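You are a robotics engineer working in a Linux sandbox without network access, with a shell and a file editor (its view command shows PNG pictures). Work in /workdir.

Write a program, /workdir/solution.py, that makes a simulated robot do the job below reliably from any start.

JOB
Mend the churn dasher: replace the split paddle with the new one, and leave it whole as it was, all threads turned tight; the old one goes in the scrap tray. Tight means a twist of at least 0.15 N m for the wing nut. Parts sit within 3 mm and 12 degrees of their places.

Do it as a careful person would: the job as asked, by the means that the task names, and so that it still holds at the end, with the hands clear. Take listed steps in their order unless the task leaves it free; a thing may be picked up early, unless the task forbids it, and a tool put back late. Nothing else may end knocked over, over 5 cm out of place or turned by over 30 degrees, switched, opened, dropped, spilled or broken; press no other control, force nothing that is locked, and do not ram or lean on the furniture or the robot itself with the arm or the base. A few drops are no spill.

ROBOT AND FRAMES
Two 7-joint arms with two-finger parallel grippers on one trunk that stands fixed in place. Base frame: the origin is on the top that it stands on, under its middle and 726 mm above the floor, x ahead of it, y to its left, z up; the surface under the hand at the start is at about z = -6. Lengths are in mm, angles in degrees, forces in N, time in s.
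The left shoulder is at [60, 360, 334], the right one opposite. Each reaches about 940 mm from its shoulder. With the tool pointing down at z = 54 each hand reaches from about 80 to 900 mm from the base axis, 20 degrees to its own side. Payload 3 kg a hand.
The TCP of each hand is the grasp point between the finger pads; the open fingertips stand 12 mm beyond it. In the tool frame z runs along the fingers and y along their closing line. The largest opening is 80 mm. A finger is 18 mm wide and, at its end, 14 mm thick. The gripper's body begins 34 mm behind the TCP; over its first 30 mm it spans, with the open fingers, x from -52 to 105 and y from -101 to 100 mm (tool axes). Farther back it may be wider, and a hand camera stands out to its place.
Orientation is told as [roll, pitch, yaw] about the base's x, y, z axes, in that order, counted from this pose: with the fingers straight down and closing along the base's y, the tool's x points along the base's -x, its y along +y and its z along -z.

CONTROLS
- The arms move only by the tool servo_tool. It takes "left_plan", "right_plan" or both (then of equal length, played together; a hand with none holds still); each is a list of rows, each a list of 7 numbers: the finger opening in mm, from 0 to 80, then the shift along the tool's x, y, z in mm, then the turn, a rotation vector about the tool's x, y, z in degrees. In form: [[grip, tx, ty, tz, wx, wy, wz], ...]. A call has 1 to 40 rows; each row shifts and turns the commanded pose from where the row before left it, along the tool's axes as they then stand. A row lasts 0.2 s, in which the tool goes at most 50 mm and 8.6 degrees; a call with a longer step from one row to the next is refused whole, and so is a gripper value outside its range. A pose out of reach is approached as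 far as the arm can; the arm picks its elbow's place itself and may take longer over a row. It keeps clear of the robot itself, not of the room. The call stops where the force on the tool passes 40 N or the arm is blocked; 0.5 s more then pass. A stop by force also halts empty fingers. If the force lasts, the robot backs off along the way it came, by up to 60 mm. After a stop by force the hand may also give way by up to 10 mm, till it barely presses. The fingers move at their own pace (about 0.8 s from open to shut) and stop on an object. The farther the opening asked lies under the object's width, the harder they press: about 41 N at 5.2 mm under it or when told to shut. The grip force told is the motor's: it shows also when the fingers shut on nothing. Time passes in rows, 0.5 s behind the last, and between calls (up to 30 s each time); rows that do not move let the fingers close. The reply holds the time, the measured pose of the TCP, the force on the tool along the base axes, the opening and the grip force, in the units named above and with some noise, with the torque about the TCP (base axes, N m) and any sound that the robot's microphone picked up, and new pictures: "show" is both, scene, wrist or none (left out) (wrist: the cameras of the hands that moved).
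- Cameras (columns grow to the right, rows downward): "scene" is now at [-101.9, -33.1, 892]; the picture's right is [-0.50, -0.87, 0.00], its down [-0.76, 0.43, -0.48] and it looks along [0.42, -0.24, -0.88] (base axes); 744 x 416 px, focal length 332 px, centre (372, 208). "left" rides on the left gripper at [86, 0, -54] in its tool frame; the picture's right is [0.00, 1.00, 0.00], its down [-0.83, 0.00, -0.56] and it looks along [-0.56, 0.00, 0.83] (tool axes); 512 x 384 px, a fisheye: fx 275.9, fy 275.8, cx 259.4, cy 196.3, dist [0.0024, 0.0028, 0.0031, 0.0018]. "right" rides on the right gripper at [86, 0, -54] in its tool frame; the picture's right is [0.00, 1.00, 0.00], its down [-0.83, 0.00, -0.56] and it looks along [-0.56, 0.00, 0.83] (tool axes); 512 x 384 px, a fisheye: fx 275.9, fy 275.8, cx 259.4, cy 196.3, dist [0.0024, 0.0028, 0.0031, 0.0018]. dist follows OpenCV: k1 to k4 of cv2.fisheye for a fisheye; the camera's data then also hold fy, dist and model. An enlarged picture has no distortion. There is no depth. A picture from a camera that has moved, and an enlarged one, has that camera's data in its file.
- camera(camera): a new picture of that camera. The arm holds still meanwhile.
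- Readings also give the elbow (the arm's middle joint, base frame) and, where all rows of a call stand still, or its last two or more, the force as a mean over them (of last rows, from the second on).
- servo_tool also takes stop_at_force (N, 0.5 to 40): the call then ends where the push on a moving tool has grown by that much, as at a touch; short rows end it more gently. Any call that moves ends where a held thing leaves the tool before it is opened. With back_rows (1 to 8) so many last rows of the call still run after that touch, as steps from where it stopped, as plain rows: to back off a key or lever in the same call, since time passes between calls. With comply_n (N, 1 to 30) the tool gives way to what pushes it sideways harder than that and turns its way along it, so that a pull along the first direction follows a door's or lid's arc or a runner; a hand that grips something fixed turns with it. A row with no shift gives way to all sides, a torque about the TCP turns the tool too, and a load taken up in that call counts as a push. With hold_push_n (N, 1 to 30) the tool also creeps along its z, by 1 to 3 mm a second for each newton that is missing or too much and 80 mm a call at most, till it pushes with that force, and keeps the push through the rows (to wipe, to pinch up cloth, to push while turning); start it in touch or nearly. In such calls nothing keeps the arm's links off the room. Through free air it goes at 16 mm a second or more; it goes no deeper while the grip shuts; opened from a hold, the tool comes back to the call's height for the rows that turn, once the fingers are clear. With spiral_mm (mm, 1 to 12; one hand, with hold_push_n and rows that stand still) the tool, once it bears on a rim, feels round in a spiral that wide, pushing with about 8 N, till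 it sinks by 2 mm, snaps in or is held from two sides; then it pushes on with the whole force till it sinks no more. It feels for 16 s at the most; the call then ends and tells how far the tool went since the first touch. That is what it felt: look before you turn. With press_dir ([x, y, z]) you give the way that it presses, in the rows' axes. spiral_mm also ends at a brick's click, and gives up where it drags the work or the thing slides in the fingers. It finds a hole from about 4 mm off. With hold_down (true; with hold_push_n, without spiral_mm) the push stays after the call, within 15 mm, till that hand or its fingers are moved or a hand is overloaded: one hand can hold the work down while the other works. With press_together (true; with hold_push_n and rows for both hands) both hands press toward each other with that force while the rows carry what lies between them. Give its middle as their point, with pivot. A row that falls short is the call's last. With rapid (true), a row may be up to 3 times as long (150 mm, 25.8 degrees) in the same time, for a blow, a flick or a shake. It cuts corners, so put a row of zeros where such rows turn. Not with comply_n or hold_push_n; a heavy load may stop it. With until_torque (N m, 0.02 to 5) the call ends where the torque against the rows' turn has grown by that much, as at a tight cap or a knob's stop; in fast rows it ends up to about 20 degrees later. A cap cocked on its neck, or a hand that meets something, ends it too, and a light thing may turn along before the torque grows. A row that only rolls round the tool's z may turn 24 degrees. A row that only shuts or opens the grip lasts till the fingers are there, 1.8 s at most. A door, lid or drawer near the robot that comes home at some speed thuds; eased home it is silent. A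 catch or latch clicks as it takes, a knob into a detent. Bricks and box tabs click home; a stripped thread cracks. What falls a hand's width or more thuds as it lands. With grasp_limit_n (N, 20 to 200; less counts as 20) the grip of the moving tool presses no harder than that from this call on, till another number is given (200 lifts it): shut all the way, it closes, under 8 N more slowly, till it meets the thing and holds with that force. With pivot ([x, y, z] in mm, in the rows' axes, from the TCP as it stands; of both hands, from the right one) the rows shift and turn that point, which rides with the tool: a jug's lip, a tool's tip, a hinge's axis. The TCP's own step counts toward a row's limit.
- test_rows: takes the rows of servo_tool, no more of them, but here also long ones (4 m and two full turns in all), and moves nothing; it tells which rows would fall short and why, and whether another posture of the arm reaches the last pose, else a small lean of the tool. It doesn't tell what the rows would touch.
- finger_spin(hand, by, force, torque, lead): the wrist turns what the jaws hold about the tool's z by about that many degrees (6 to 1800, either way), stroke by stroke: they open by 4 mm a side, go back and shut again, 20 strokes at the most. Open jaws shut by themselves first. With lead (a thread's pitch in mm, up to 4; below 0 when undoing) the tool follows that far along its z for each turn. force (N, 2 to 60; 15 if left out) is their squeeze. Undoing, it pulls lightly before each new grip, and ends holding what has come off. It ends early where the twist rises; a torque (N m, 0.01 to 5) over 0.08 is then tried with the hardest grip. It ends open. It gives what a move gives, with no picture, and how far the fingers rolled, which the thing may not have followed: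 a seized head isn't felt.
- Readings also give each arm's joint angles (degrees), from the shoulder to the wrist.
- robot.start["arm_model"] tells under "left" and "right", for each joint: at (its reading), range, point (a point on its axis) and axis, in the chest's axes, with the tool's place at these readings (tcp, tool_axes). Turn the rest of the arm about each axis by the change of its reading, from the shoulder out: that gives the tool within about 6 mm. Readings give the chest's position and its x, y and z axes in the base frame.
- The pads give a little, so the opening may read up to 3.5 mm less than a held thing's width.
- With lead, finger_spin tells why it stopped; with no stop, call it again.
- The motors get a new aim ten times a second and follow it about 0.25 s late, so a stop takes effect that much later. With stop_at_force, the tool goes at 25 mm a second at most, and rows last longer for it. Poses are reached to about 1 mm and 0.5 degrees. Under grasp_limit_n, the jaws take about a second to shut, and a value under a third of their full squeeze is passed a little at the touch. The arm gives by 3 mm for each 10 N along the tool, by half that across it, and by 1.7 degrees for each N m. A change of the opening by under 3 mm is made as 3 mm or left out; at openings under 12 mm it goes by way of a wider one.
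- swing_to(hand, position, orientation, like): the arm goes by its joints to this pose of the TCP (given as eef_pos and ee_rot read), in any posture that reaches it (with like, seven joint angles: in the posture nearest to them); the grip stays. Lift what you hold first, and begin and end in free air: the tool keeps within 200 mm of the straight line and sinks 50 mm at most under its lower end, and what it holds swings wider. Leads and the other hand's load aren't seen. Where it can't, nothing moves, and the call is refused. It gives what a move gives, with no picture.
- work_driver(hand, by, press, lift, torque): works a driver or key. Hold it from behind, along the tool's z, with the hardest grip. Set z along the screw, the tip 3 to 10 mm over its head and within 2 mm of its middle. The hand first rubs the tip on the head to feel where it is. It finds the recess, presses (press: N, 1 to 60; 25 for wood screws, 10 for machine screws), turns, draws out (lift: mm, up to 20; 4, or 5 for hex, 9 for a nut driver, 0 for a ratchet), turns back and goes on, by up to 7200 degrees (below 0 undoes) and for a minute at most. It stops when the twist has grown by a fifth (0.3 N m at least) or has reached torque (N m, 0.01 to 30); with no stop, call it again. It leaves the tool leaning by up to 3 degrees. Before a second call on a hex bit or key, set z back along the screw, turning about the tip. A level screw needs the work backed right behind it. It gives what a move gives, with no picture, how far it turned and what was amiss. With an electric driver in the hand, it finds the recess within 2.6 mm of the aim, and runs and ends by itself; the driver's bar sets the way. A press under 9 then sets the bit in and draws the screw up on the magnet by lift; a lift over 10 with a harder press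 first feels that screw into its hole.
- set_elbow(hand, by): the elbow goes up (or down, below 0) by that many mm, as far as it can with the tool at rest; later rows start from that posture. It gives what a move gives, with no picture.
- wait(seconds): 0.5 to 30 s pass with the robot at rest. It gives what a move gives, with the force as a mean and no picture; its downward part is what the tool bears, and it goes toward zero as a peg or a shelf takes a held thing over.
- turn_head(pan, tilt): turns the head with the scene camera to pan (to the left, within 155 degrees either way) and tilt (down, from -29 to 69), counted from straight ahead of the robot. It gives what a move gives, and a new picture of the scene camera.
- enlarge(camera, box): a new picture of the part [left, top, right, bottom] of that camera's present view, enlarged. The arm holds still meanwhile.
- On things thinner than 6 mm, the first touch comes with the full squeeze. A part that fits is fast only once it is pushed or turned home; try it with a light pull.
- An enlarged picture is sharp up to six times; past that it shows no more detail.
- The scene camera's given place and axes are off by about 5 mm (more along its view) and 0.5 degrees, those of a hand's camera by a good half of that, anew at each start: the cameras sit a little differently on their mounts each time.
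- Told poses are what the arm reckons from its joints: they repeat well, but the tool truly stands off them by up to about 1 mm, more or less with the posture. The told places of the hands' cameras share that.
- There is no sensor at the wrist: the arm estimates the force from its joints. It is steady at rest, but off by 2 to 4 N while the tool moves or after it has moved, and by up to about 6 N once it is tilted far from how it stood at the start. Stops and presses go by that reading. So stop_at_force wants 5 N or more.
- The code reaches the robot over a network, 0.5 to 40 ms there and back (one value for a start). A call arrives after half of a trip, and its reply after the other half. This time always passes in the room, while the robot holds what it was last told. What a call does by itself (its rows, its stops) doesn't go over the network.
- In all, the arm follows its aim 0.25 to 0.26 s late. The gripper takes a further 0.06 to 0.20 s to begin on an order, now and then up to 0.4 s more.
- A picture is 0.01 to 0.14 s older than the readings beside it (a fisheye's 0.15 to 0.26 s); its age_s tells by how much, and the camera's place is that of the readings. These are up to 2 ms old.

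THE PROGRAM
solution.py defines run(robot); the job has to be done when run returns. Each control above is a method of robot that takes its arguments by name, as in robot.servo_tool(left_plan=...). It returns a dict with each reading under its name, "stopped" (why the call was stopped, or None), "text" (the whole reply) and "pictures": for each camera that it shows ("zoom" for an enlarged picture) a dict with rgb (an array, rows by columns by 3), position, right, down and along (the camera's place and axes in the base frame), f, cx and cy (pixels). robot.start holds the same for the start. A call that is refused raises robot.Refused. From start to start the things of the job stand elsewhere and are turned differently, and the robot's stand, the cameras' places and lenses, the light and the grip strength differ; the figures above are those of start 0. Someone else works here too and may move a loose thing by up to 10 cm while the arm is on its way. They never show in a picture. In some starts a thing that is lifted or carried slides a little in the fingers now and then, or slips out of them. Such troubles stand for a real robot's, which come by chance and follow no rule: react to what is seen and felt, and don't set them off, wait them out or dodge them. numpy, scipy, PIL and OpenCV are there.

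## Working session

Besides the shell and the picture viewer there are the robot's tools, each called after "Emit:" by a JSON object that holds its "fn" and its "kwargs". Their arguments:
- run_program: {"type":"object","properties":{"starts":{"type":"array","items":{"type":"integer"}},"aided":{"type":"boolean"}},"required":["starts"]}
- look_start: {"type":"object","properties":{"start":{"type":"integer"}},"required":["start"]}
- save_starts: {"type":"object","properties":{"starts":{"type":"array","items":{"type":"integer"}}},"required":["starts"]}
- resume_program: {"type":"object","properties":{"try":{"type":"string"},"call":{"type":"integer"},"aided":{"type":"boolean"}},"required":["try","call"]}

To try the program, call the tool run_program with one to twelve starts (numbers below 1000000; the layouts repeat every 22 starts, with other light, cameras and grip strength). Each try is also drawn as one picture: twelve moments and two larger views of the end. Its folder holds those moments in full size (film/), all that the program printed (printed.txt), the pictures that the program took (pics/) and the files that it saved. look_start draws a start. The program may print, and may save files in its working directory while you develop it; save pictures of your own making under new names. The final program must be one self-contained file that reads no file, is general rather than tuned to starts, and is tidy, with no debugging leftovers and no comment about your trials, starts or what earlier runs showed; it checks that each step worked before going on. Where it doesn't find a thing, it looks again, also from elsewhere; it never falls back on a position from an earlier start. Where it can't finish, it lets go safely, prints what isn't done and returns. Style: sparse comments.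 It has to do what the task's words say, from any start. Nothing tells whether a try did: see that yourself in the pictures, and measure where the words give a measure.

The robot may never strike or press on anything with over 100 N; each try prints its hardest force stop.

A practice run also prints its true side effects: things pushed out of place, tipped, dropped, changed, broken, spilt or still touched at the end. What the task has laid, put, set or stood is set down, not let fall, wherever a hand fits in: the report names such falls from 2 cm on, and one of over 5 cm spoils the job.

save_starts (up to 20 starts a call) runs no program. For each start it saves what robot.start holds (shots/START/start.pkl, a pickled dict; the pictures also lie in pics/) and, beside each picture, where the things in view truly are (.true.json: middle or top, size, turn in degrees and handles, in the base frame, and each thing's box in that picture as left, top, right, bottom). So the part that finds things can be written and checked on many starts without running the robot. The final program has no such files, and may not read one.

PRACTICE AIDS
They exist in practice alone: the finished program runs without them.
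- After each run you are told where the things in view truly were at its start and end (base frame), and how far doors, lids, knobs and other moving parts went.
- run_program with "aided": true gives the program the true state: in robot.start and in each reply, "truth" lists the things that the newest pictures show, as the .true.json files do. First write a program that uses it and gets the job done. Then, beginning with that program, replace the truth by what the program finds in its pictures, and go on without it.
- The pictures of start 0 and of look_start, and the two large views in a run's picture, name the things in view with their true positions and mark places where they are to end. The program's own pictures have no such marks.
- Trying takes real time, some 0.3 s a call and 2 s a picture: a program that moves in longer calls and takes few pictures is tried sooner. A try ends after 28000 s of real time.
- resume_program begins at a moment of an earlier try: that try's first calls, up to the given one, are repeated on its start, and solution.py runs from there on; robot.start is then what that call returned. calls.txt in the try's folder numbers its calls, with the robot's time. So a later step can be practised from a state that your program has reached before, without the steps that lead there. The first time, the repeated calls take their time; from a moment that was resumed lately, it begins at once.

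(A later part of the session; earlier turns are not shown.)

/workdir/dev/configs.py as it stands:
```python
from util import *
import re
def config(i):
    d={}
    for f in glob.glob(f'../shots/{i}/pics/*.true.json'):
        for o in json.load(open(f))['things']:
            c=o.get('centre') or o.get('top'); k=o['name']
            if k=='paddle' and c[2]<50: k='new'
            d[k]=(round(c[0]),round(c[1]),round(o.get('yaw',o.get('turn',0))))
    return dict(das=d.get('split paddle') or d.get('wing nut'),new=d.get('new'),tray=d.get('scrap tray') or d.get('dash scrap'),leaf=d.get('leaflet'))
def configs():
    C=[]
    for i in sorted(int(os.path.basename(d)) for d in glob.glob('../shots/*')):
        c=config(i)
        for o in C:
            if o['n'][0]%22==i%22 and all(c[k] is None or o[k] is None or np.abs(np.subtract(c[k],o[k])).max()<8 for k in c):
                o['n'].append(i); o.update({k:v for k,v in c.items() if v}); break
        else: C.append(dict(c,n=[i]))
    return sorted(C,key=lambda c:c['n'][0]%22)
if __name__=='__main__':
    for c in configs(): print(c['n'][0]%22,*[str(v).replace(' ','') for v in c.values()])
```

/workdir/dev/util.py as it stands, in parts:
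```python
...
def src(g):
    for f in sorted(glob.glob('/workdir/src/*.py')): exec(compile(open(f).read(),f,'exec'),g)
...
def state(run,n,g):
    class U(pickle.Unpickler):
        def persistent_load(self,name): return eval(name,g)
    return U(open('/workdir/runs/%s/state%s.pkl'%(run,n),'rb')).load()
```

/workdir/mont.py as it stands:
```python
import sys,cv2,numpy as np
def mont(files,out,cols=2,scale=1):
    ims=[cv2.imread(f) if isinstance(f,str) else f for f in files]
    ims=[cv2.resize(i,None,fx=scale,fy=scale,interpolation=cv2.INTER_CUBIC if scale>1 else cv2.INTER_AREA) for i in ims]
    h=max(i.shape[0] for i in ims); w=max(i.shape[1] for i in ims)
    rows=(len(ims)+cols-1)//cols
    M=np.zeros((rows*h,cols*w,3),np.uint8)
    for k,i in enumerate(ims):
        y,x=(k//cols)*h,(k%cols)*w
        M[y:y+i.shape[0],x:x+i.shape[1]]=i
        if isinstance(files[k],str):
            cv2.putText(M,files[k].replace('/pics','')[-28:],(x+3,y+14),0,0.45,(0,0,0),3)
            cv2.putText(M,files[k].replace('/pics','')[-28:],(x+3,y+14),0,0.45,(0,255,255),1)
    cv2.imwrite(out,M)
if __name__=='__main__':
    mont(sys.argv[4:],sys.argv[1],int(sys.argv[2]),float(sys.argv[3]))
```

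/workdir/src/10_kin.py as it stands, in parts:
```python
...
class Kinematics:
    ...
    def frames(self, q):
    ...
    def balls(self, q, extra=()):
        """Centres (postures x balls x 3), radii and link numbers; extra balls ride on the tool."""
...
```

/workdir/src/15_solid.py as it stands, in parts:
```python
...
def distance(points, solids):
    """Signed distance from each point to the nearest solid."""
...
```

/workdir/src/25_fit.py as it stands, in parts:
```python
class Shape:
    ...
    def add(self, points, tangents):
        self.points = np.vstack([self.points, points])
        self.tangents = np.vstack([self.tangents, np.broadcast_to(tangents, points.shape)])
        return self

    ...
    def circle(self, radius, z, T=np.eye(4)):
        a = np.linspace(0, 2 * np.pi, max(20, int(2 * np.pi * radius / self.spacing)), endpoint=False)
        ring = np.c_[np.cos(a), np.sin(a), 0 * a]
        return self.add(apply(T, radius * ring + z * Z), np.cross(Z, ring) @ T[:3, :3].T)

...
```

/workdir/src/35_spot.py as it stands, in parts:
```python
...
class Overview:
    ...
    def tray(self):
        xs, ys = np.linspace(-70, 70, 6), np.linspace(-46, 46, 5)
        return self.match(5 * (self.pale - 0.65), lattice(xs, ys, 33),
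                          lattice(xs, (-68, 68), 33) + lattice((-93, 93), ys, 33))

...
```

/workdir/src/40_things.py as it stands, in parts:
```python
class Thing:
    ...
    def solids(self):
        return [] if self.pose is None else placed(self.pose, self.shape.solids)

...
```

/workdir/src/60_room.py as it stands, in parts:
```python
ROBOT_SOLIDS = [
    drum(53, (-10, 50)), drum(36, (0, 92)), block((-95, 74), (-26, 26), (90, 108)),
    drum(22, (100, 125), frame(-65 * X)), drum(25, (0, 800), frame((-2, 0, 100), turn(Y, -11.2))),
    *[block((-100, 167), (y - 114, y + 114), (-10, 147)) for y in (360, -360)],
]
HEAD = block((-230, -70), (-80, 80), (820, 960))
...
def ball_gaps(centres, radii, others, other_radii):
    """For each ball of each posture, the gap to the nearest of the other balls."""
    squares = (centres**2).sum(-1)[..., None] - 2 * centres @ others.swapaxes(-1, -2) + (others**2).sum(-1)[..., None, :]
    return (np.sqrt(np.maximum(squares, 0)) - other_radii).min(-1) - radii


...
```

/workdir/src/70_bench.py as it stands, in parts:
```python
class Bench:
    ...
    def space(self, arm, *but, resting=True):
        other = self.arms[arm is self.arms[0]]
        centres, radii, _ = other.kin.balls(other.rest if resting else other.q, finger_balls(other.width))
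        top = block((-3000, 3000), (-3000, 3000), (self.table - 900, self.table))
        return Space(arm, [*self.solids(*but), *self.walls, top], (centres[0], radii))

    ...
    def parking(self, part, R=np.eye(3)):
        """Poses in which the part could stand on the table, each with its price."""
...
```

```bash
cd /workdir && grep -v truth runs/041_start6/log.txt | cut -c1-230 | sed -n 30,200p
```

```text
 106.9 #59 gripped 15.2 [-0.23 -0.34 -0.58]
 112.3 #62 at nut 3.42 [-0.23  0.06 -0.58]
 113.6 #63 gripped 15.2 [-0.33  0.06 -0.48]
 119.8 #67 at nut 3.92 [-0.03 -0.94  0.02]
 121.2 #68 gripped 15.2 [-0.13 -0.94 -0.08]
 124.2 #70 pull 0.0 [ 2.7 -4.4 -8.4]
 131.7 #75 at nut 4.42 [0.67 0.66 0.22]
 133.2 #76 gripped 15.2 [-0.43  0.46  0.12]
 136.3 #78 pull 0.0 [-0.2 -8.9 -7.9]
 140.7 #81 at nut 4.92 [ 0.77 -0.34  0.12]
 141.9 #82 gripped 15.2 [-0.23 -0.54  0.22]
 145.0 #84 pull 0.0 [ 0.4 -4.5 -8.6]
 149.0 #87 at nut 5.42 [0.37 0.16 0.32]
 150.3 #88 gripped 15.2 [-0.43 -0.34  0.32]
 153.4 #90 pull 0.3 [-0.9 -8.7 -7.3]
 158.7 #94 at nut 5.92 [-0.53 -0.64  0.42]
 159.9 #95 gripped 15.2 [-0.23 -0.54  0.42]
 162.9 #97 pull 3.0 [ 2.2 -0.4 -1.1]
 165.8 #99 plan wing nut 4.84 left [ 0.  0. 14.] -1.0 [ 320.23 -202.15   -5.65]
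 168.3 #100 swing left [ 40.42  36.94  25.37 110.44 -24.72  38.01  -9.  ] 1.48 5.08 [ 41.9  36.6  23.9 110.5 -23.5  37.6  -9.7]
 169.3 #102 near/far 0.74 0.73
 169.3 #102 held wing nut 0.74 [ 0.25  0.41 -0.46] [ 0.01 -0.23  5.99]
 175.1 #105 lowered True [ 0.26  0.54 -0.51] [ 0.9 -0.4  2.4]
 180.6 #109 sight wing nut 0.68 [-0.52 -0.3  -0.42] -4.65
 180.6 #109 plan brass collar 9.7 left [ 0.  0. 15.] -0.71 [ 374.23 -202.15   -5.65]
 183.6 #110 swing left [ 43.92  28.35  26.52 112.24  -5.87  62.72   9.  ] 1.68 4.06 [ 42.4  28.7  28.2 112.3  -6.8  62.7   9.8]
 184.9 #111 swing left [ 46.64  20.11  28.54 113.69  12.57  88.04  27.  ] 1.96 2.93 [ 45.   20.2  30.5 113.9  11.9  87.6  27.6]
 187.2 #114 shaft 0.7 [ 96.81 -96.99  -5.65] -44.92 2
 187.2 #114 tip 0.88 [ 0.08  0.01 -0.01]
 189.4 #117 shaft 0.71 [ 96.75 -96.88  -5.65] -44.87 2
 189.4 #117 tip 0.84 [ 0.14 -0.04  0.02]
 194.7 #121 gripped 23.2 [ 0.31 -0.29  0.23]
 198.2 #123 swing left [ 48.63  25.23  29.04 108.59  -1.34  85.74  13.19] 1.96 3.84 [ 47.   25.6  31.  108.7  -2.1  85.7  14. ]
 199.5 #124 swing left [ 53.17  37.9   23.49  96.46 -27.46  83.36 -11.9 ] 0.24 1.37 [ 53.3  38.   23.5  96.3 -27.4  83.6 -11.9]
 201.0 #125 swing left [ 57.7   50.58  17.95  84.34 -53.58  80.98 -37.  ] 0.85 2.63 [ 58.3  50.3  17.1  84.5 -53.   80.5 -37.2]
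 202.1 #127 near/far 0.81 0.81
 202.1 #127 held brass collar 0.81 [ 0.04 -0.4   0.17] [0.   0.02 0.  ]
 207.8 #130 lowered True [ 0.56 -0.41 -0.18] [ 2.5 -2.3  0.5]
 213.6 #134 sight brass collar 0.69 [-0.09  1.1   0.44] 0.0
 213.6 #134 plan upper paddle 12.44 left [ 0.  0. 29.] -1.0 [ -57.77 -148.15   -5.63]
 217.8 #135 swing left [ 69.66  23.09  10.16  99.5  -33.8   78.82 -48.83] 1.44 2.65 [ 68.4  23.   11.6  99.8 -34.5  78.7 -48.3]
 219.6 #136 swing left [ 98.7   -1.98 -13.05 137.72  -0.64  44.21 -49.  ] 10.7 13.98 [ 88.   -2.   -2.4 137.9   0.   44.  -49.5]
 221.6 #139 shaft 0.68 [ 97.64 -96.33  -4.82] -44.99 3
 221.6 #139 tip 0.79 [-0.11 -0.1   0.1 ]
 223.8 #142 shaft 0.71 [ 97.88 -96.1   -5.01] -44.93 3
 223.8 #142 tip 0.69 [-0.1  -0.14  0.15]
 230.8 #146 gripped 20.1 [-0.57 -0.36 -0.34]
 234.4 #148 REFUSED swing_to it found no way there; nothing moved
 247.8 #150 swing left [ 55.08  -2.81  34.82 136.77 -10.93  38.58  -0.3 ] 98.82 113.91 [153.9  -4.8 -63.8 136.2 -19.8  40.2   6.2]
 253.3 #151 swing left [110.33   1.55 -21.83 131.43 -26.09  47.45   9.99] 0.19 0.97 [110.4   1.7 -21.9 131.3 -26.1  47.6   9.8]
 255.1 #152 swing left [ 66.77   7.91  20.14 126.66 -32.39  54.7   13.77] 1.14 1.4 [ 67.8   7.7  19.  126.8 -32.2  54.4  13.4]
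 256.7 #153 swing left [ 38.64  12.93  48.01 122.77 -37.38  59.44  13.15] 1.16 1.74 [ 39.8  12.8  46.9 122.7 -37.3  59.4  13.1]
 258.2 #154 swing left [ 10.51  17.94  75.89 118.88 -42.36  64.17  12.52] 1.89 7.5 [ 11.8  16.5  74.  119.  -40.6  63.3  11.5]
 259.9 #155 swing left [  9.59  44.85  77.55 136.1  -47.92  27.18   8.96] 2.02 9.11 [  9.9  43.2  77.1 136.6 -45.9  25.8   7.7]
 259.9 #156 REFUSED swing_to it found no way there; nothing moved
 265.5 #157 SETBACK the left arm fell short
 265.5 #157 plan upper paddle 7.64 left [ 0.  0. 29.] -1.0 [ -30.77 -148.15   -4.86]
 265.5 #158 REFUSED swing_to it found no way there; nothing moved
 270.3 #159 swing left [ 25.33  63.27  75.34 127.7  -75.86  63.01  11.  ] 13.53 80.17 [ 18.4  76.8  82.5 128.6 -81.6  66.3  18.5]
 271.3 #161 near/far 0.87 0.87
 271.3 #161 held upper paddle 0.87 [ 0.38  0.26 -0.89] [-0.   -0.28 -0.  ]
 272.9 #163 SETBACK the left arm fell short
 272.9 #163 plan upper paddle 8.52 left [-0.24 -0.26 29.89] -1.0 [ -57.77 -148.15   -4.86]
 272.9 #164 REFUSED swing_to it found no way there; nothing moved
 275.1 #165 SETBACK the left arm fell short
 275.1 #165 plan upper paddle 8.77 left [-0.24 -0.26 29.89] -1.0 [ -57.77 -148.15   -4.86]
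 275.1 #166 REFUSED swing_to it found no way there; nothing moved
 283.2 #167 swing left [ 23.87  63.36  77.8  128.8  -65.64  51.65  32.55] 15.96 78.12 [ 18.4  76.8  82.5 128.6 -81.6  66.3  18.5]
 283.2 #168 REFUSED swing_to it found no way there; nothing moved
 290.0 #169 swing left [ 23.87  63.36  77.8  128.8  -65.64  51.65  32.55] 15.96 78.12 [ 18.4  76.8  82.5 128.6 -81.6  66.3  18.5]
 290.0 #170 REFUSED swing_to it found no way there; nothing moved
 296.7 #171 swing left [ 23.87  63.36  77.8  128.8  -65.64  51.65  32.55] 15.96 78.12 [ 18.4  76.8  82.5 128.6 -81.6  66.3  18.5]
 296.7 #172 REFUSED swing_to it found no way there; nothing moved
 303.4 #173 swing left [ 23.87  63.36  77.8  128.8  -65.64  51.65  32.55] 15.96 78.12 [ 18.4  76.8  82.5 128.6 -81.6  66.3  18.5]
 303.4 #174 REFUSED swing_to it found no way there; nothing moved
 310.1 #175 swing left [ 23.87  63.36  77.8  128.8  -65.64  51.65  32.55] 15.96 78.12 [ 18.4  76.8  82.5 128.6 -81.6  66.3  18.5]
 310.1 #176 REFUSED swing_to it found no way there; nothing moved
 316.7 #177 swing left [ 23.87  63.36  77.8  128.8  -65.64  51.65  32.55] 15.96 78.12 [ 18.4  76.8  82.5 128.6 -81.6  66.3  18.5]
 316.7 #178 REFUSED swing_to it found no way there; nothing moved
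 323.4 #179 swing left [ 23.87  63.36  77.8  128.8  -65.64  51.65  32.55] 15.96 78.12 [ 18.4  76.8  82.5 128.6 -81.6  66.3  18.5]
 323.4 #180 REFUSED swing_to it found no way there; nothing moved
 330.1 #181 swing left [ 23.87  63.36  77.8  128.8  -65.64  51.65  32.55] 15.96 78.12 [ 18.4  76.8  82.5 128.6 -81.6  66.3  18.5]
 330.1 #182 REFUSED swing_to it found no way there; nothing moved
 336.8 #183 swing left [ 23.87  63.36  77.8  128.8  -65.64  51.65  32.55] 15.96 78.12 [ 18.4  76.8  82.5 128.6 -81.6  66.3  18.5]
 336.8 #184 REFUSED swing_to it found no way there; nothing moved
 343.4 #185 swing left [ 23.87  63.36  77.8  128.8  -65.64  51.65  32.55] 15.96 78.12 [ 18.4  76.8  82.5 128.6 -81.6  66.3  18.5]
 343.4 #186 REFUSED swing_to it found no way there; nothing moved
 350.0 #187 swing left [ 23.87  63.36  77.8  128.8  -65.64  51.65  32.55] 15.96 78.12 [ 18.4  76.8  82.5 128.6 -81.6  66.3  18.5]
 350.0 #188 REFUSED swing_to it found no way there; nothing moved
 356.6 #189 swing left [ 23.87  63.36  77.8  128.8  -65.64  51.65  32.55] 15.96 78.12 [ 18.4  76.8  82.5 128.6 -81.6  66.3  18.5]
 356.6 #190 REFUSED swing_to it found no way there; nothing moved
 363.3 #191 swing left [ 23.87  63.36  77.8  128.8  -65.64  51.65  32.55] 15.96 78.12 [ 18.4  76.8  82.5 128.6 -81.6  66.3  18.5]
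 363.3 #192 REFUSED swing_to it found no way there; nothing moved
 370.0 #193 swing left [ 23.87  63.36  77.8  128.8  -65.64  51.65  32.55] 15.96 78.12 [ 18.4  76.8  82.5 128.6 -81.6  66.3  18.5]
 370.0 #194 REFUSED swing_to it found no way there; nothing moved
 376.6 #195 swing left [ 23.87  63.36  77.8  128.8  -65.64  51.65  32.55] 15.96 78.12 [ 18.4  76.8  82.5 128.6 -81.6  66.3  18.5]
 376.6 #196 REFUSED swing_to it found no way there; nothing moved
 383.3 #197 swing left [ 23.87  63.36  77.8  128.8  -65.64  51.65  32.55] 15.96 78.12 [ 18.4  76.8  82.5 128.6 -81.6  66.3  18.5]
 383.3 #198 REFUSED swing_to it found no way there; nothing moved
 390.1 #199 swing left [ 23.87  63.36  77.8  128.8  -65.64  51.65  32.55] 15.96 78.12 [ 18.4  76.8  82.5 128.6 -81.6  66.3  18.5]
 390.1 #200 REFUSED swing_to it found no way there; nothing moved
 396.8 #201 swing left [ 23.87  63.36  77.8  128.8  -65.64  51.65  32.55] 15.96 78.12 [ 18.4  76.8  82.5 128.6 -81.6  66.3  18.5]
 396.8 #202 REFUSED swing_to it found no way there; nothing moved
 403.5 #203 swing left [ 23.87  63.36  77.8  128.8  -65.64  51.65  32.55] 15.96 78.12 [ 18.4  76.8  82.5 128.6 -81.6  66.3  18.5]
 403.5 #204 REFUSED swing_to it found no way there; nothing moved
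 410.1 #205 swing left [ 23.87  63.36  77.8  128.8  -65.64  51.65  32.55] 15.96 78.12 [ 18.4  76.8  82.5 128.6 -81.6  66.3  18.5]
 410.1 #206 REFUSED swing_to it found no way there; nothing moved
 416.8 #207 swing left [ 23.87  63.36  77.8  128.8  -65.64  51.65  32.55] 15.96 78.12 [ 18.4  76.8  82.5 128.6 -81.6  66.3  18.5]
 416.8 #208 REFUSED swing_to it found no way there; nothing moved
 423.4 #209 swing left [ 23.87  63.36  77.8  128.8  -65.64  51.65  32.55] 15.96 78.12 [ 18.4  76.8  82.5 128.6 -81.6  66.3  18.5]
 423.4 #210 REFUSED swing_to it found no way there; nothing moved
 430.0 #211 swing left [ 23.87  63.36  77.8  128.8  -65.64  51.65  32.55] 15.96 78.12 [ 18.4  76.8  82.5 128.6 -81.6  66.3  18.5]
 430.0 #212 REFUSED swing_to it found no way there; nothing moved
 436.7 #213 swing left [ 23.87  63.36  77.8  128.8  -65.64  51.65  32.55] 15.96 78.12 [ 18.4  76.8  82.5 128.6 -81.6  66.3  18.5]
 436.7 #214 REFUSED swing_to it found no way there; nothing moved
 443.4 #215 swing left [ 23.87  63.36  77.8  128.8  -65.64  51.65  32.55] 15.96 78.12 [ 18.4  76.8  82.5 128.6 -81.6  66.3  18.5]
 443.4 #215 SETBACK the left arm does not keep to its way
 443.4 #215 plan upper paddle 9.16 left [-0.24 -0.26 29.89] -1.0 [ -57.77 -148.15   -4.86]
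 443.4 #216 REFUSED swing_to it found no way there; nothing moved
 455.6 #217 swing left [ 19.67  62.11  80.61 130.43 -75.44  55.85 -12.94] 27.64 108.02 [ 17.9  82.2  84.8 128.6 -85.2  71.5  14.7]
 455.6 #218 REFUSED swing_to it found no way there; nothing moved
 460.8 #219 swing left [ 19.14  76.31  83.78 128.64 -83.27  69.86   6.21] 8.49 32.93 [ 17.9  82.2  84.8 128.6 -85.2  71.5  14.7]
 460.8 #220 REFUSED swing_to it found no way there; nothing moved
 465.9 #221 swing left [ 19.14  76.31  83.78 128.64 -83.27  69.86   6.21] 8.49 32.93 [ 17.9  82.2  84.8 128.6 -85.2  71.5  14.7]
 465.9 #222 REFUSED swing_to it found no way there; nothing moved
 471.0 #223 swing left [ 19.14  76.31  83.78 128.64 -83.27  69.86   6.21] 8.49 32.93 [ 17.9  82.2  84.8 128.6 -85.2  71.5  14.7]
 471.0 #224 REFUSED swing_to it found no way there; nothing moved
 476.1 #225 swing left [ 19.14  76.31  83.78 128.64 -83.27  69.86   6.21] 8.49 32.93 [ 17.9  82.2  84.8 128.6 -85.2  71.5  14.7]
 476.1 #226 REFUSED swing_to it found no way there; nothing moved
 481.1 #227 swing left [ 19.14  76.31  83.78 128.64 -83.27  69.86   6.21] 8.49 32.93 [ 17.9  82.2  84.8 128.6 -85.2  71.5  14.7]
 481.1 #228 REFUSED swing_to it found no way there; nothing moved
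 486.1 #229 swing left [ 19.14  76.31  83.78 128.64 -83.27  69.86   6.21] 8.49 32.93 [ 17.9  82.2  84.8 128.6 -85.2  71.4  14.7]
 486.1 #230 REFUSED swing_to it found no way there; nothing moved
 491.3 #231 swing left [ 19.14  76.31  83.78 128.64 -83.27  69.77   6.21] 8.49 32.93 [ 17.9  82.2  84.8 128.6 -85.2  71.5  14.7]
 491.3 #232 REFUSED swing_to it found no way there; nothing moved
 496.4 #233 swing left [ 19.14  76.31  83.78 128.64 -83.27  69.86   6.21] 8.49 32.93 [ 17.9  82.2  84.8 128.6 -85.2  71.5  14.7]
 496.4 #234 REFUSED swing_to it found no way there; nothing moved
 501.5 #235 swing left [ 19.14  76.31  83.78 128.64 -83.27  69.86   6.21] 8.49 32.93 [ 17.9  82.2  84.8 128.6 -85.2  71.5  14.7]
 501.5 #236 REFUSED swing_to it found no way there; nothing moved
 506.6 #237 swing left [ 19.14  76.31  83.78 128.64 -83.27  69.86   6.21] 8.49 32.93 [ 17.9  82.2  84.8 128.6 -85.2  71.4  14.7]
 506.6 #238 REFUSED swing_to it found no way there; nothing moved
 511.8 #239 swing left [ 19.14  76.31  83.78 128.64 -83.27  69.77   6.21] 8.49 32.93 [ 17.9  82.2  84.8 128.6 -85.2  71.4  14.7]
 511.8 #240 REFUSED swing_to it found no way there; nothing moved
 516.9 #241 swing left [ 19.14  76.31  83.78 128.64 -83.27  69.77   6.21] 8.49 32.93 [ 17.9  82.2  84.8 128.6 -85.2  71.4  14.7]
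 516.9 #242 REFUSED swing_to it found no way there; nothing moved
 522.0 #243 swing left [ 19.14  76.31  83.78 128.64 -83.27  69.77   6.21] 8.49 32.93 [ 17.9  82.2  84.8 128.6 -85.2  71.5  14.7]
 522.0 #244 REFUSED swing_to it found no way there; nothing moved
 527.2 #245 swing left [ 19.14  76.31  83.78 128.64 -83.27  69.86   6.21] 8.49 32.93 [ 17.9  82.2  84.8 128.6 -85.2  71.5  14.7]
 527.2 #246 REFUSED swing_to it found no way there; nothing moved
 532.3 #247 swing left [ 19.14  76.31  83.78 128.64 -83.27  69.86   6.21] 8.49 32.93 [ 17.9  82.2  84.8 128.6 -85.2  71.5  14.7]
 532.3 #248 REFUSED swing_to it found no way there; nothing moved
 537.4 #249 swing left [ 19.14  76.31  83.78 128.64 -83.27  69.86   6.21] 8.49 32.93 [ 17.9  82.2  84.8 128.6 -85.2  71.5  14.7]
 537.4 #250 REFUSED swing_to it found no way there; nothing moved
 542.4 #251 swing left [ 19.14  76.31  83.78 128.64 -83.27  69.86   6.21] 8.49 32.93 [ 17.9  82.2  84.8 128.6 -85.2  71.5  14.7]
 542.4 #252 REFUSED swing_to it found no way there; nothing moved
 547.5 #253 swing left [ 19.14  76.31  83.78 128.64 -83.27  69.86   6.21] 8.49 32.93 [ 17.9  82.2  84.8 128.6 -85.2  71.5  14.7]
 547.5 #254 REFUSED swing_to it found no way there; nothing moved
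 552.6 #255 swing left [ 19.14  76.31  83.78 128.64 -83.27  69.86   6.21] 8.49 32.93 [ 17.9  82.2  84.8 128.6 -85.2  71.5  14.7]
 552.6 #256 REFUSED swing_to it found no way there; nothing moved
 557.8 #257 swing left [ 19.14  76.31  83.78 128.64 -83.27  69.86   6.21] 8.49 32.93 [ 17.9  82.2  84.8 128.6 -85.2  71.5  14.7]
 557.8 #258 REFUSED swing_to it found no way there; nothing moved
 563.0 #259 swing left [ 19.14  76.31  83.78 128.64 -83.27  69.86   6.21] 8.49 32.93 [ 17.9  82.2  84.8 128.6 -85.2  71.5  14.7]
 563.0 #260 REFUSED swing_to it found no way there; nothing moved
 568.3 #261 swing left [ 19.14  76.31  83.78 128.64 -83.27  69.86   6.21] 8.49 32.93 [ 17.9  82.2  84.8 128.6 -85.2  71.4  14.7]
 568.3 #262 REFUSED swing_to it found no way there; nothing moved
 573.3 #263 swing left [ 19.14  76.31  83.78 128.64 -83.27  69.77   6.21] 8.49 32.93 [ 17.9  82.2  84.8 128.6 -85.2  71.5  14.7]
 573.3 #264 REFUSED swing_to it found no way there; nothing moved
 578.6 #265 swing left [ 19.14  76.31  83.78 128.64 -83.27  69.86   6.21] 8.49 32.93 [ 17.9  82.2  84.8 128.6 -85.2  71.5  14.7]
 578.6 #265 SETBACK the left arm does not keep to its way
 578.6 #265 plan upper paddle 9.55 left [-0.24 -0.26 29.89] -1.0 [ -57.77 -148.15   -4.86]
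 587.4 #266 swing left [ 12.46  64.69  97.72 124.5  -48.65  83.27  23.69] 3.49 18.37 [ 12.1  61.2  96.9 124.7 -46.2  81.2  21.8]
```

```bash
cd /workdir && grep -v truth runs/041_start6/log.txt | cut -c1-230 | sed -n '200,$p' | awk '!s[substr($0,13)]++' | head -50; cat dev/util.py; cat dev/why.py; ls runs/041_start6
```

```text
 587.4 #266 swing left [ 12.46  64.69  97.72 124.5  -48.65  83.27  23.69] 3.49 18.37 [ 12.1  61.2  96.9 124.7 -46.2  81.2  21.8]
 587.4 #267 REFUSED swing_to it found no way there; nothing moved
 590.1 #268 SETBACK the left arm fell short
 590.1 #268 plan upper paddle 9.54 left [-0.24 -0.26 29.89] -1.0 [ -57.77 -148.15   -4.86]
 597.0 #269 swing left [ 20.54  62.53 100.16 120.42 -42.69  75.96  21.38] 2.23 11.8 [ 20.1  60.3  99.7 120.6 -40.8  74.7  19.9]
 599.5 #271 STOP servo_tool stopped in row 1 (left hand): the arm was blocked (forearm on something outside); the commanded pose is now the measured one
 599.5 #271 SETBACK the left arm was stopped on its way
 599.5 #271 plan upper paddle 10.01 left [-0.24 -0.26 29.89] -1.0 [ -30.77 -148.15   -4.86]
 606.1 #273 plan upper paddle 8.82 left [-0.24 -0.26 29.89] -1.0 [ -57.77 -148.15   -4.86]
 606.1 #274 SETBACK the left arm has no room to go on from here
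 606.1 #274 plan upper paddle 8.88 left [-0.24 -0.26 29.89] -1.0 [ -57.77 -148.15   -4.86]
 606.1 #275 plan upper paddle 9.38 left [-0.24 -0.26 29.89] -1.0 [ -57.77 -148.15   -4.86]
 606.1 #277 plan upper paddle 9.73 left [-0.24 -0.26 29.89] -1.0 [ -57.77 -148.15   -4.86]
 640.0 #285 swing left [ 17.42  74.92  95.79 127.64 -71.    73.66  30.66] 4.02 20.93 [ 17.   70.9  94.6 127.9 -68.3  70.4  29.8]
 641.5 #287 STOP servo_tool stopped in row 2 (left hand): the arm was blocked (forearm on something outside); the commanded pose is now the measured one
 641.5 #287 plan upper paddle 8.86 left [-0.24 -0.26 29.89] -1.0 [ -57.77 -148.15   -4.86]
 641.5 #288 plan upper paddle 8.89 left [-0.24 -0.26 29.89] -1.0 [ -57.77 -148.15   -4.86]
 648.2 #289 swing left [ 20.44  76.3  100.62 123.56 -57.76  71.94  36.31] 3.9 20.48 [ 19.7  72.4  99.5 123.9 -54.5  69.1  34.8]
 650.3 #291 STOP servo_tool stopped in row 1 (left hand): the arm was blocked; the commanded pose is now the measured one
 650.3 #291 plan upper paddle 9.51 left [-0.24 -0.26 29.89] -1.0 [ -57.77 -148.15   -4.86]
 650.3 #293 plan upper paddle 9.8 left [-0.24 -0.26 29.89] -1.0 [ -57.77 -148.15   -4.86]
 650.3 #294 plan upper paddle 10.06 left [-0.24 -0.26 29.89] -1.0 [ -30.77 -148.15   -4.86]
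 650.3 #295 TROUBLE the left arm has no room to go on from here
 650.3 #295 plan upper paddle 8.98 left [-0.24 -0.26 29.89] -1.0 [ -57.77 -148.15   -4.86]
 675.2 #299 STOP servo_tool stopped in row 29 (left hand): the arm was blocked (forearm on something outside); the commanded pose is now the measured one
 690.2 #302 swing left [ 28.95  56.06  91.56 113.26 -38.92  80.98  29.84] 19.14 104.83 [ 24.7  75.2  99.4 119.  -56.   80.6  36.4]
 693.1 #303 swing left [ 16.58  72.47 113.03 110.57 -44.92  94.31  33.14] 2.67 14.74 [ 15.3  69.8 112.1 111.  -42.8  92.5  31.7]
 694.2 #304 swing left [ 14.47  62.78 114.88  96.9  -36.6  103.31  28.85] 1.98 10.51 [ 13.5  60.8 114.   97.1 -34.9 102.4  27.8]
 696.4 #305 swing left [ 25.98  54.93  73.18  77.43  -9.14 116.33  38.67] 2.78 11.64 [ 26.9  52.6  70.4  77.5  -7.2 116.1  36.8]
 698.2 #306 swing left [ 37.48  47.07  31.47  57.95  18.33 129.34  48.48] 0.37 0.93 [ 37.7  47.1  31.1  57.8  18.5 129.6  48.2]
 700.0 #307 swing left [ 48.99  39.22 -10.23  38.48  45.8  142.35  58.29] 3.23 4.46 [ 47.6  39.4  -7.   38.1  44.1 142.1  59. ]
 701.9 #308 swing left [ 60.49  31.37 -51.93  19.    73.26 155.36  68.11] 19.36 53.86 [ 66.7  24.5 -43.2  30.5  53.9 150.6  62.3]
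 704.8 #309 swing left [ 75.98   4.75 -21.6   40.25  26.95 130.3   31.15] 4.2 4.35 [ 79.3   5.3 -25.8  39.6  27.8 130.7  31.2]
 706.9 #310 swing left [ 85.26 -15.     0.    50.     0.   110.     0.  ] 1.76 2.61 [ 83.5 -14.9   1.2  49.8   0.4 110.1  -0.1]
 706.9 #310 cpu 242.76
import json,pickle,glob,os,sys,time
import numpy as np,cv2
sys.path.insert(0,'/workdir')
from mont import mont
def load(f):
    c=json.load(open(f.replace('.png','.json')))
    c={k:(np.array(v) if isinstance(v,list) else v) for k,v in c.items()}
    c['rgb']=cv2.imread(f)[...,::-1].copy(); return c
def start(i): return pickle.load(open(f'/workdir/shots/{i}/start.pkl','rb'))
def truth(i):
    t=json.load(open(f'/workdir/shots/{i}/pics/000_scene.true.json'))['things']
    d={o['name']:o for o in t}; d['new']=t[0]; return d
def src(g):
    for f in sorted(glob.glob('/workdir/src/*.py')): exec(compile(open(f).read(),f,'exec'),g)
np.set_printoptions(suppress=True,linewidth=200)
def overlay(g,view,items,im=None):
    im=np.uint8(view.rgb[...,::-1]).copy() if im is None else im
    for it in items:
        shape,T=it[:2]
        p,_=shape.seen(view,T,it[2] if len(it)>2 else ())
        for u in view.pixels(g['apply'](T,p)): cv2.circle(im,tuple(int(round(x*8)) for x in u),7,(0,0,255),-1,cv2.LINE_AA,3)
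    return im
def resid(g,view,shape,T,blockers=(),width=3):
    p,t=shape.seen(view,T,blockers); px=view.pixels(g['apply'](T,p)); n=g['unit'](view.pixels(g['apply'](T,p+.1*t))-px)[:,::-1]*(1,-1)
    _,c,e=g['edge_profiles'](view,px,n,3*width,.5); tr=c*np.exp(-.5*(e/width)**2)
    return p,px,n,tr.max(1),e[np.arange(len(p)),tr.argmax(1)]
def log(*a): print(*[np.round(x,2) if isinstance(x,(float,np.floating,np.ndarray)) else x for x in a])

def state(run,n,g):
    class U(pickle.Unpickler):
        def persistent_load(self,name): return eval(name,g)
    return U(open('/workdir/runs/%s/state%s.pkl'%(run,n),'rb')).load()
from util import *
src(globals())
def why(run,n,name):
    m=state(run,n,globals()); b=m.bench; part=[t for t in b.things if name in t.name][0]
    print('==',run,part.name,part.pose[:3,3].round(),part.pose[2,:3].round(2),round(heading(part.pose[:3,2])),'table',round(b.table,1))
    P=Planner(b,part)
    for k,(g,f) in enumerate(product(part.grasps,part.flips)):
        poses=b.way_in(part,part.pose@f,g.take)
        if poses[-1][2,2]>-0.45 or abs(poses[-1][2,1])>0.4: continue
        out=[]
        for arm in b.arms:
            sp=P.spaces[arm]
            balls=np.array(LINK_BALLS[-1]+finger_balls(g.opening),float)
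            gaps=sp.gaps(np.array([apply(T,balls[:,:3]) for T in poses]),balls[:,3]).min(0); nb=len(LINK_BALLS[-1])
            q=arm.kin.postures(poses[-1])
            out.append('body %.1f fingers %.1f ik %d room %s ok %d'%(gaps[:nb].min(),gaps[nb:].min(),len(q),len(q) and sp.room(q).max().round(),len(sp.postures(poses,g.opening)[0])))
        print(g.T[:3,3].round(),round(np.degrees(np.arccos(-g.T[2,2]))),' | '.join(out))
    return m,b,part,P
if __name__=='__main__':
    a=sys.argv[1:]
    for i in range(0,len(a),3): why(*a[i:i+3])
calls.txt
film
film.png
fits.pkl
log.txt
pics
printed.txt
solution.py
state157.pkl
state163.pkl
state165.pkl
state215.pkl
state265.pkl
state268.pkl
state271.pkl
state273.pkl
state274.pkl
state275.pkl
state276.pkl
state277.pkl
state278.pkl
state279.pkl
state280.pkl
state281.pkl
state282.pkl
state283.pkl
state284.pkl
state287.pkl
state288.pkl
state291.pkl
state292.pkl
state293.pkl
state294.pkl
state295.pkl
```

```bash
cd /workdir && ls runs/041_start6/film | head -20; cat dev/sim2.py; ls dev
```

```text
00_0s.png
01_26s.png
02_57s.png
03_93s.png
04_117s.png
05_162s.png
06_205s.png
07_290s.png
08_370s.png
09_512s.png
10_604s.png
11_707s.png
# offline dry run of the planner on worlds built from the true places
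from sim import *
import sim
from configs import configs
g=vars(sim)
DZ=float(os.environ.get('DZ',-5))
def world2(n):
    if n==28 or n in range(22,44) : return world0(sorted(glob.glob(f'../runs/*_start{n}/survey.pkl'))[-1][:-11])
    c=[c for c in configs() if n in c['n']][0]
    m=n%22+22
    if m==28: m=22
    b=world0(sorted(glob.glob(f'../runs/*_start{m}/survey.pkl'))[-1][:-11])
    S=frame((*c['das'][:2],DZ),turn(Z,c['das'][2])); old=b.stand.pose.copy()
    if abs(wrap(heading(old[:3,0])-c['das'][2]))>90: S=S@frame(R=turn(Z,180))
    M=S@inverse(old)
    b.put_dasher(S)
    b.new.pose=frame((*c['new'][:2],DZ),turn(Z,c['new'][2])); b.tray.pose=frame((*c['tray'][:2],DZ),turn(Z,c['tray'][2]))
    b.leaflets=[M@T for T in b.leaflets]
    if n%22==6: b.leaflets=[frame((*c['leaf'][:2],0),turn(Z,c['leaf'][2]))]
    b.walls=placed(M,b.walls); b.spots[:,:2]=apply(M,b.spots*(1,1,0))[:,:2]
    b.choose_rests()
    for a in b.arms: a.q=a.rest.copy()
    return b
world0=sim.world
if __name__=='__main__':
    sim.world=lambda d: world2(int(d[5:]))
    for n in sys.argv[1:]:
        try: dry('start'+n)
        except Exception as e: print(n,'EXC',repr(e))
configs.py
devlog.py
e1.py
e10.py
e11.py
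e12.py
e13.py
e14.py
e15.py
e16.py
e17.py
e2.py
e20.py
e21.py
e22.py
e3.py
e4.py
e5.py
e6.py
e7.py
e8.py
e9.py
ed.py
fv.py
kin.py
pic.py
scores.py
sfm.pkl
show.sh
sim.py
sim2.py
sum.sh
t1.py
t10.py
t11.py
t12.py
t13.py
t14.py
t15.py
t16.py
t17.py
t18.py
t2.py
t20.py
t21.py
t22.py
t23.py
t24.py
t3.py
t30.py
t31.py
t32.py
t33.py
t4.py
t5.py
t6.py
t7.py
t8.py
t9.py
tw.sh
util.py
why.py
why2.py
```

View /workdir/runs/041_start6/film/10_604s.png

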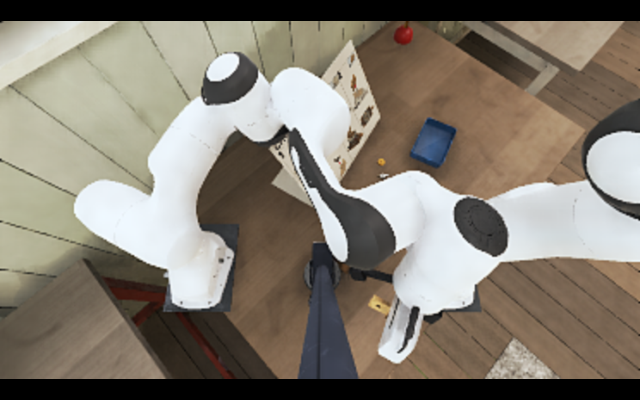

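```bash
cd /workdir/dev && cat > t40.py <<'E'
from util import *
src(globals())
m=state('041_start6',271,globals()); b=m.bench
arm=b.arms[0]
print('rests',[a.rest for a in b.arms],'q right',b.arms[1].q)
print('tray',b.tray.pose[:3,3],'new',b.new.pose[:3,3],'leaf',[T[:3,3] for T in b.leaflets], 'walls',[(w[0][:3,3],w[1]) for w in b.walls])
sp=b.space(arm,b.upper)
for q in [[25.33,63.27,75.34,127.7,-75.86,63.01,11],[23.87,63.36,77.8,128.8,-65.64,51.65,32.55],[18.4,76.8,82.5,128.6,-81.6,66.3,18.5],[17.9,82.2,84.8,128.6,-85.2,71.5,14.7],[20.1,60.3,99.7,120.6,-40.8,74.7,19.9],arm.q,[55.08,-2.81,34.82,136.77,-10.93,38.58,-0.3],[9.9,43.2,77.1,136.6,-45.9,25.8,7.7]]:
    c,r,l=arm.kin.balls(np.array(q,float))
    print(np.round(q),arm.kin.frames(np.array(q,float))[-1][0,:3,3].round())
    for name,g in (('robot',distance(c,[*ROBOT_SOLIDS,HEAD])[0]-r),('other',ball_gaps(c,r,*sp.other_balls)[0]),('bench',distance(c,b.solids(b.upper))[0]-r)):
        print('  ',name,[int(g[l==k].min()) for k in range(1,7)])
import matplotlib; matplotlib.use('Agg')
E
python3 t40.py 2>&1 | tail -50
```

```text
rests [array([ 85.25554871, -15.        ,   0.        ,  50.        ,   0.        , 110.        ,   0.        ]), array([ 24., -15.,   0.,  50.,   0., 110.,   0.])] q right [ 22.2 -14.8   1.2  49.7   0.3 110.2  -0.3]
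tray [ 415.28480825 -374.81349033   -5.85975608] new [ 202.90214544 -277.2483016    -5.85975608] leaf [array([418.63538352, -21.59543882,  -5.85975608])] walls [(array([1215.73161921, 1258.92694513,  600.        ]), array([1249.88559713, 3000.        , 1400.        ]))]
[ 25.  63.  75. 128. -76.  63.  11.] [ -31. -148.   94.]
   robot [125, 232, 235, 93, 46, 17]
   other [496, 426, 299, 29, 45, 63]
   bench [153, 90, 109, 77, 83, 36]
[ 24.  63.  78. 129. -66.  52.  33.] [ -80. -153.  134.]
   robot [125, 232, 239, 89, 44, 21]
   other [499, 432, 305, 36, 43, 65]
   bench [154, 94, 113, 82, 97, 90]
[ 18.  77.  82. 129. -82.  66.  18.] [ -38. -159.  122.]
   robot [125, 193, 260, 107, 62, 22]
   other [510, 453, 329, 43, 40, 51]
   bench [130, 47, 48, 60, 85, 49]
[ 18.  82.  85. 129. -85.  72.  15.] [ -39. -159.  125.]
   robot [125, 176, 242, 107, 61, 20]
   other [510, 454, 330, 41, 41, 45]
   bench [118, 27, 27, 46, 88, 44]
[ 20.  60. 100. 121. -41.  75.  20.] [-101. -134.  312.]
   robot [125, 242, 254, 108, 66, 19]
   other [511, 440, 341, 78, 83, 37]
   bench [168, 131, 196, 206, 275, 185]
[ 26.  85. 108. 118. -60.  92.  32.] [ -99. -135.  314.]
   robot [125, 162, 250, 126, 84, 19]
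   other [484, 390, 300, 56, 82, 36]
   bench [96, 4, 81, 137, 268, 185]
[ 55.  -3.  35. 137. -11.  39.  -0.] [  75. -155.  249.]
   robot [125, 247, 143, 96, 50, 82]
   other [547, 487, 356, 166, 82, 36]
   bench [227, 350, 357, 221, 214, 110]
[ 10.  43.  77. 137. -46.  26.   8.] [  11. -179.  189.]
   robot [125, 286, 277, 135, 92, 62]
   other [533, 493, 387, 138, 62, 43]
   bench [215, 216, 186, 111, 118, 31]
Traceback (most recent call last):
  File "/workdir/dev/t40.py", line 13, in <module>
    import matplotlib; matplotlib.use('Agg')
    ^^^^^^^^^^^^^^^^^
ModuleNotFoundError: No module named 'matplotlib'
```

```bash
cd /workdir/dev && python3 - <<'E'
from configs import configs
import numpy as np
for c in configs():
    print(c['n'][:4], 'das',np.round(c['das']),'new',np.round(c['new']),'tray',np.round(c['tray']))
E
cat sim.py; grep -h " plan " ../runs/03[1-9]*/log.txt ../runs/04*/log.txt | awk '{$1="";$2="";print}' | grep -v "split\|new" | sed 's/\[[^]]*\]//' | awk -F'[][]' '{split($2,a," "); if (a[3]<10 && a[1]<170) print}' | sort | uniq | head -60
```

```text
[0, 110, 132, 154] das [147 -93 -40] new [ 309 -260 -102] tray [ 531 -424  -14]
[1, 111, 133, 155] das [ 328  351 -128] new [  47  131 -125] tray [  63 -138 -122]
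[2, 112, 134, 156] das [110 -88 -39] new [ 246 -361   55] tray [ 452 -523  -14]
[3, 113, 135, 157] das [ 124 -107  -41] new [265 -57 109] tray [ 543 -389  -32]
[4, 158] das [ 353  399 -128] new [361 248 119] tray [ 235  138 -100]
[114, 136] das [ 424  407 -128] new [431 257 119] tray [ 306  147 -100]
[5, 115, 137, 159] das [242 121 -94] new [ 182  -57 -147] tray [ 300 -348 -110]
[6, 116, 138] das [ 97 -97 -45] new [ 203 -280 -110] tray [ 442 -383  -28]
[160] das [ 753  395 -135] new [570 290 160] tray [ 467   50 -118]
[7, 117, 139, 161] das [275 367 -93] new [ 178  185 -130] tray [ 150 -114  -80]
[8, 118] das [106 -96 -43] new [ 321 -140  -66] tray [ 499 -526  -31]
[140, 162] das [242 414 -88] new [ 363  231 -111] tray [ 216 -168  -76]
[9, 119, 141, 163] das [287 274 -97] new [173  37  43] tray [ 116 -168 -113]
[10] das [ 459  405 -133] new [517 257 113] tray [ 279  184 -112]
[120, 142, 164] das [ 388  403 -133] new [447 255 113] tray [ 208  182 -112]
[11, 121, 143, 165] das [216 132 -88] new [ 91  45 -80] tray [ 369 -310  -97]
[12, 100, 144, 166] das [225 198 -96] new [336 155  98] tray [ 172 -199  -82]
[122] das [235 298 -96] new [346 255  98] tray [183 -99 -82]
[13, 101, 123, 145] das [217 105 -94] new [ 165 -151 -105] tray [ 307 -303  -62]
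[14, 102, 124, 146] das [ 390  406 -132] new [ 243  283 -131] tray [ 116  102 -133]
[15, 103, 125, 147] das [123 -79 -38] new [ 271 -135  110] tray [ 514 -271  -38]
[16, 104, 126, 148] das [228 152 -87] new [152 -29 108] tray [ 252 -398 -117]
[17, 105, 127, 149] das [124 -99 -39] new [ 285 -162  124] tray [ 547 -372  -53]
[18, 106, 128, 150] das [115 -87 -40] new [ 329 -366  109] tray [ 526 -427  -47]
[19, 151, 173] das [267 168 -93] new [ 84 -81 107] tray [ 259 -421 -128]
[107, 129] das [271 268 -93] new [ 89  19 107] tray [ 264 -321 -128]
[20, 108, 130, 152] das [258 163 -94] new [ 218 -118  -70] tray [ 354 -335  -63]
[21, 109, 131, 153] das [  70 -153   88] new [107  36  -8] tray [216 279  85]
# offline dry run of the planner on surveyed worlds
from util import *
src(globals())
class R: pass
def world(d,move=None):
    D=pickle.load(open(d+'/survey.pkl','rb')); r=R(); r.start=start(0); b=Bench(r)
    P=D['poses']
    if len(P)==9: b.leaflets=[P[2]]; P=P[:2]+P[3:]
    else: b.leaflets=D['leaflets']
    for t,p in zip(b.things,P): t.pose=p
    b.walls,b.spots=D['walls'],D['spots']
    for a in b.arms: a.q=a.rest.copy()
    off=np.r_[D['truth']['split paddle']['centre'][:2],0]-b.stand.pose[:3,3]
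    for t in b.things: t.pose=shifted(t.pose,off)
    b.choose_rests()
    return b
def travel(b,arm,q,extra):
    other=b.arms[arm is b.arms[0]]; n=''
    if np.abs(other.q-other.rest).max()>5:
        n='r%d'%len(Route(b.space(other,resting=False),other.q,other.rest,finger_balls(50)).postures()); other.q=other.rest
    p=Route(b.space(arm),arm.q,q,extra).postures(); L=np.abs(np.diff([arm.q]+p,axis=0)).max(1).sum(); arm.q=q
    return '%s%d/%d'%(n and n+'+',len(p),L)
def retry(b,f,out): return f()
def rests(bench):
    costs = {}
    for shrug in range(-30,31,5):
        bench.choose_rests(shrug)
        costs[shrug] = Planner(bench, bench.nut).at_nut().cost + abs(shrug) / 30
    if os.environ.get('V'): print({k:round(v,1) for k,v in costs.items()})
    bench.choose_rests(min(costs, key=costs.get))
def carry(b,part,targets,out):
    for _ in range(5):
        p=retry(b,lambda:Planner(b,part).toward(targets),out)
        a=travel(b,p.arm,p.pick,finger_balls(p.grasp.opening)); part.pose=None
        if part in b.stack: b.stack.remove(part)
        c=travel(b,p.arm,p.place,finger_balls(p.grasp.width)+load_balls(part,inverse(p.grasp.T))); part.pose=p.target
        out.append('%s %s%d %.0f (%s %s)'%(part.name[:5],p.arm.name[0],np.degrees(np.arccos(-p.grasp.T[2,2])).round(),p.cost,a,c))
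        if any(p.target is t for _,t in targets): return
def dry(d):
    t0=time.time(); b=world(d); rests(b); out=[str([int(a.rest[0]) for a in b.arms])]
    try:
        p=retry(b,lambda:Planner(b,b.nut).at_nut(),out); b.nut.pose=p.source
        while b.stack: part=b.stack[-1]; carry(b,part,b.in_tray(part) if part is b.old else b.parking(part),out)
        for part in b.whole:
            carry(b,part,[(0,b.stand.pose@part.seat@T) for T in part.turns],out); b.stack.append(part)
    except (Trouble,Setback) as e: out.append('FAIL '+str(e))
    print(d.split('start')[1],'%.0fs'%(time.time()-t0),' | '.join(out),flush=True)
if __name__=='__main__':
    for n in sys.argv[1:]: dry(sorted(glob.glob(f'../runs/*_start{n}/survey.pkl'))[-1][:-11])
  plan brass collar 10.2 left  -0.71 [ -30.94 -175.89 -5.53]
  plan brass collar 4.81 right  -0.71 [164.23 68.41 -0.94]
  plan brass collar 5.11 right  -0.71 [114.74 149.55 -0.87]
  plan brass collar 5.57 left  -0.71 [159.56 90.14 0.46]
  plan brass collar 5.66 left  -0.71 [158.22 58.96 -4.4 ]
  plan brass collar 6.63 left  -0.71 [160.9 46.13 -2.6 ]
  plan brass collar 7.92 right  -0.71 [126.39 143.47 -3.05]
  plan brass collar 7.94 right  -0.71 [107.8 140.8 -2.06]
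  plan spacer 10.15 left  -0.71 [ 75.74 130.3 -8.89]
  plan spacer 11.71 left  -0.71 [160.45 -47.58 -0.31]
  plan spacer 5.59 right  -0.71 [134.82 140.33 -0.71]
  plan spacer 6.31 right  -0.71 [77.51 90.95 -0.43]
  plan spacer 7.13 right  -0.71 [163.66 -11.63 -4.07]
  plan spacer 7.8 right  -0.71 [ 111.08 -118.78 -4.31]
  plan upper paddle 10.01 left  -1.0 [ -30.77 -148.15 -4.86]
  plan upper paddle 10.02 left  -1.0 [158.06 121.11 -4.92]
  plan upper paddle 10.06 left  -1.0 [ -30.77 -148.15 -4.86]
  plan upper paddle 10.14 left  -1.0 [131.06 121.11 -4.92]
  plan upper paddle 10.44 left  -1.0 [104.06 121.11 -4.92]
  plan upper paddle 10.48 left  -1.0 [104.06 121.11 -4.92]
  plan upper paddle 10.75 left  -1.0 [ 77.06 121.11 -4.92]
  plan upper paddle 10.79 left  -1.0 [158.06 121.11 -4.92]
  plan upper paddle 10.86 left  -1.0 [104.06 121.11 -4.92]
  plan upper paddle 11.07 left  -1.0 [158.06 121.11 -4.92]
  plan upper paddle 11.14 left  -1.0 [131.06 121.11 -4.92]
  plan upper paddle 11.57 left  -1.0 [104.06 121.11 -4.92]
  plan upper paddle 11.71 left  -1.0 [ 77.06 121.11 -4.92]
  plan upper paddle 11.74 left  -1.0 [158.06 121.11 -4.92]
  plan upper paddle 12.02 left  -1.0 [158.06 121.11 -4.92]
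  plan upper paddle 12.14 left  -1.0 [131.06 121.11 -4.92]
  plan upper paddle 12.44 left  -1.0 [ -57.77 -148.15 -5.63]
  plan upper paddle 12.44 left  -1.0 [104.06 121.11 -4.92]
  plan upper paddle 12.48 left  -1.0 [104.06 121.11 -4.92]
  plan upper paddle 12.75 left  -1.0 [ 77.06 121.11 -4.92]
  plan upper paddle 12.79 left  -1.0 [158.06 121.11 -4.92]
  plan upper paddle 12.86 left  -1.0 [104.06 121.11 -4.92]
  plan upper paddle 13.07 left  -1.0 [158.06 121.11 -4.92]
  plan upper paddle 13.42 left  -1.0 [104.06 121.11 -5.53]
  plan upper paddle 5.07 right  -0.91 [111.5 97.32 -4.11]
  plan upper paddle 5.2 right  -0.91 [111.08 97.22 -4.24]
  plan upper paddle 5.47 right  -0.91 [109.66 96.37 -4. ]
  plan upper paddle 5.6 right  -1.0 [ 99.89 102.14 -1.77]
  plan upper paddle 6.1 right  -0.77 [109.13 122.05 -8.49]
  plan upper paddle 7.64 left  -1.0 [ -30.77 -148.15 -4.86]
  plan upper paddle 7.74 left  -1.0 [158.06 121.11 -4.92]
  plan upper paddle 7.76 left  -0.71 [157.35 116.07 -3.7 ]
  plan upper paddle 8.02 left  -1.0 [158.06 121.11 -4.92]
  plan upper paddle 8.51 left  -1.0 [133.9 90.47 -6.06]
  plan upper paddle 8.52 left  -1.0 [ -57.77 -148.15 -4.86]
  plan upper paddle 8.71 right  -1.0 [ 79.3 137.27 -4.97]
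  plan upper paddle 8.75 left  -1.0 [ 77.06 121.11 -4.92]
  plan upper paddle 8.77 left  -1.0 [ -57.77 -148.15 -4.86]
  plan upper paddle 8.82 left  -1.0 [ -57.77 -148.15 -4.86]
  plan upper paddle 8.86 left  -1.0 [ -57.77 -148.15 -4.86]
  plan upper paddle 8.88 left  -1.0 [ -57.77 -148.15 -4.86]
  plan upper paddle 8.89 left  -1.0 [ -57.77 -148.15 -4.86]
  plan upper paddle 8.98 left  -1.0 [ -57.77 -148.15 -4.86]
  plan upper paddle 9.14 left  -1.0 [131.06 121.11 -4.92]
  plan upper paddle 9.16 left  -1.0 [ -57.77 -148.15 -4.86]
  plan upper paddle 9.38 left  -1.0 [ -57.77 -148.15 -4.86]
```

```bash
cd /workdir/dev && cat > t41.py <<'E'
from util import *
src(globals())
def draw(b,part,name='a'):
    im=np.full((900,900,3),255,np.uint8)
    def px(p): return (int(450-p[1]*0.55),int(650-p[0]*0.55))
    g=np.dstack(np.meshgrid(np.arange(-400,1100,2.),np.arange(-800,800,2.),10.))
    for sol,col in ((ROBOT_SOLIDS,(120,120,120)),(b.solids(),(0,120,200)),(b.walls,(200,200,200))):
        for z in (0,20,100):
            gg=g.copy(); gg[...,2]=b.table+z+1
            for p in gg[distance(gg,sol)<0]: 
                u,v=px(p)
                if 0<=u<900 and 0<=v<900: im[v,u]=col
    for s in b.spots: cv2.circle(im,px(s),2,(0,0,0),-1)
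    done=set()
    for price,T in b.parking(part):
        k=px(T[:3,3])
        if k in done: continue
        done.add(k); cv2.putText(im,'%d'%round(price),(k[0]-4,k[1]+4),0,0.4,(0,0,255),1)
    cv2.imwrite('../v/%s.png'%name,im)
if __name__=='__main__':
    m=state(sys.argv[1],sys.argv[2],globals()); b=m.bench
    draw(b,b.upper)
E
python3 t41.py 041_start6 157
```

```text
(no output)
```

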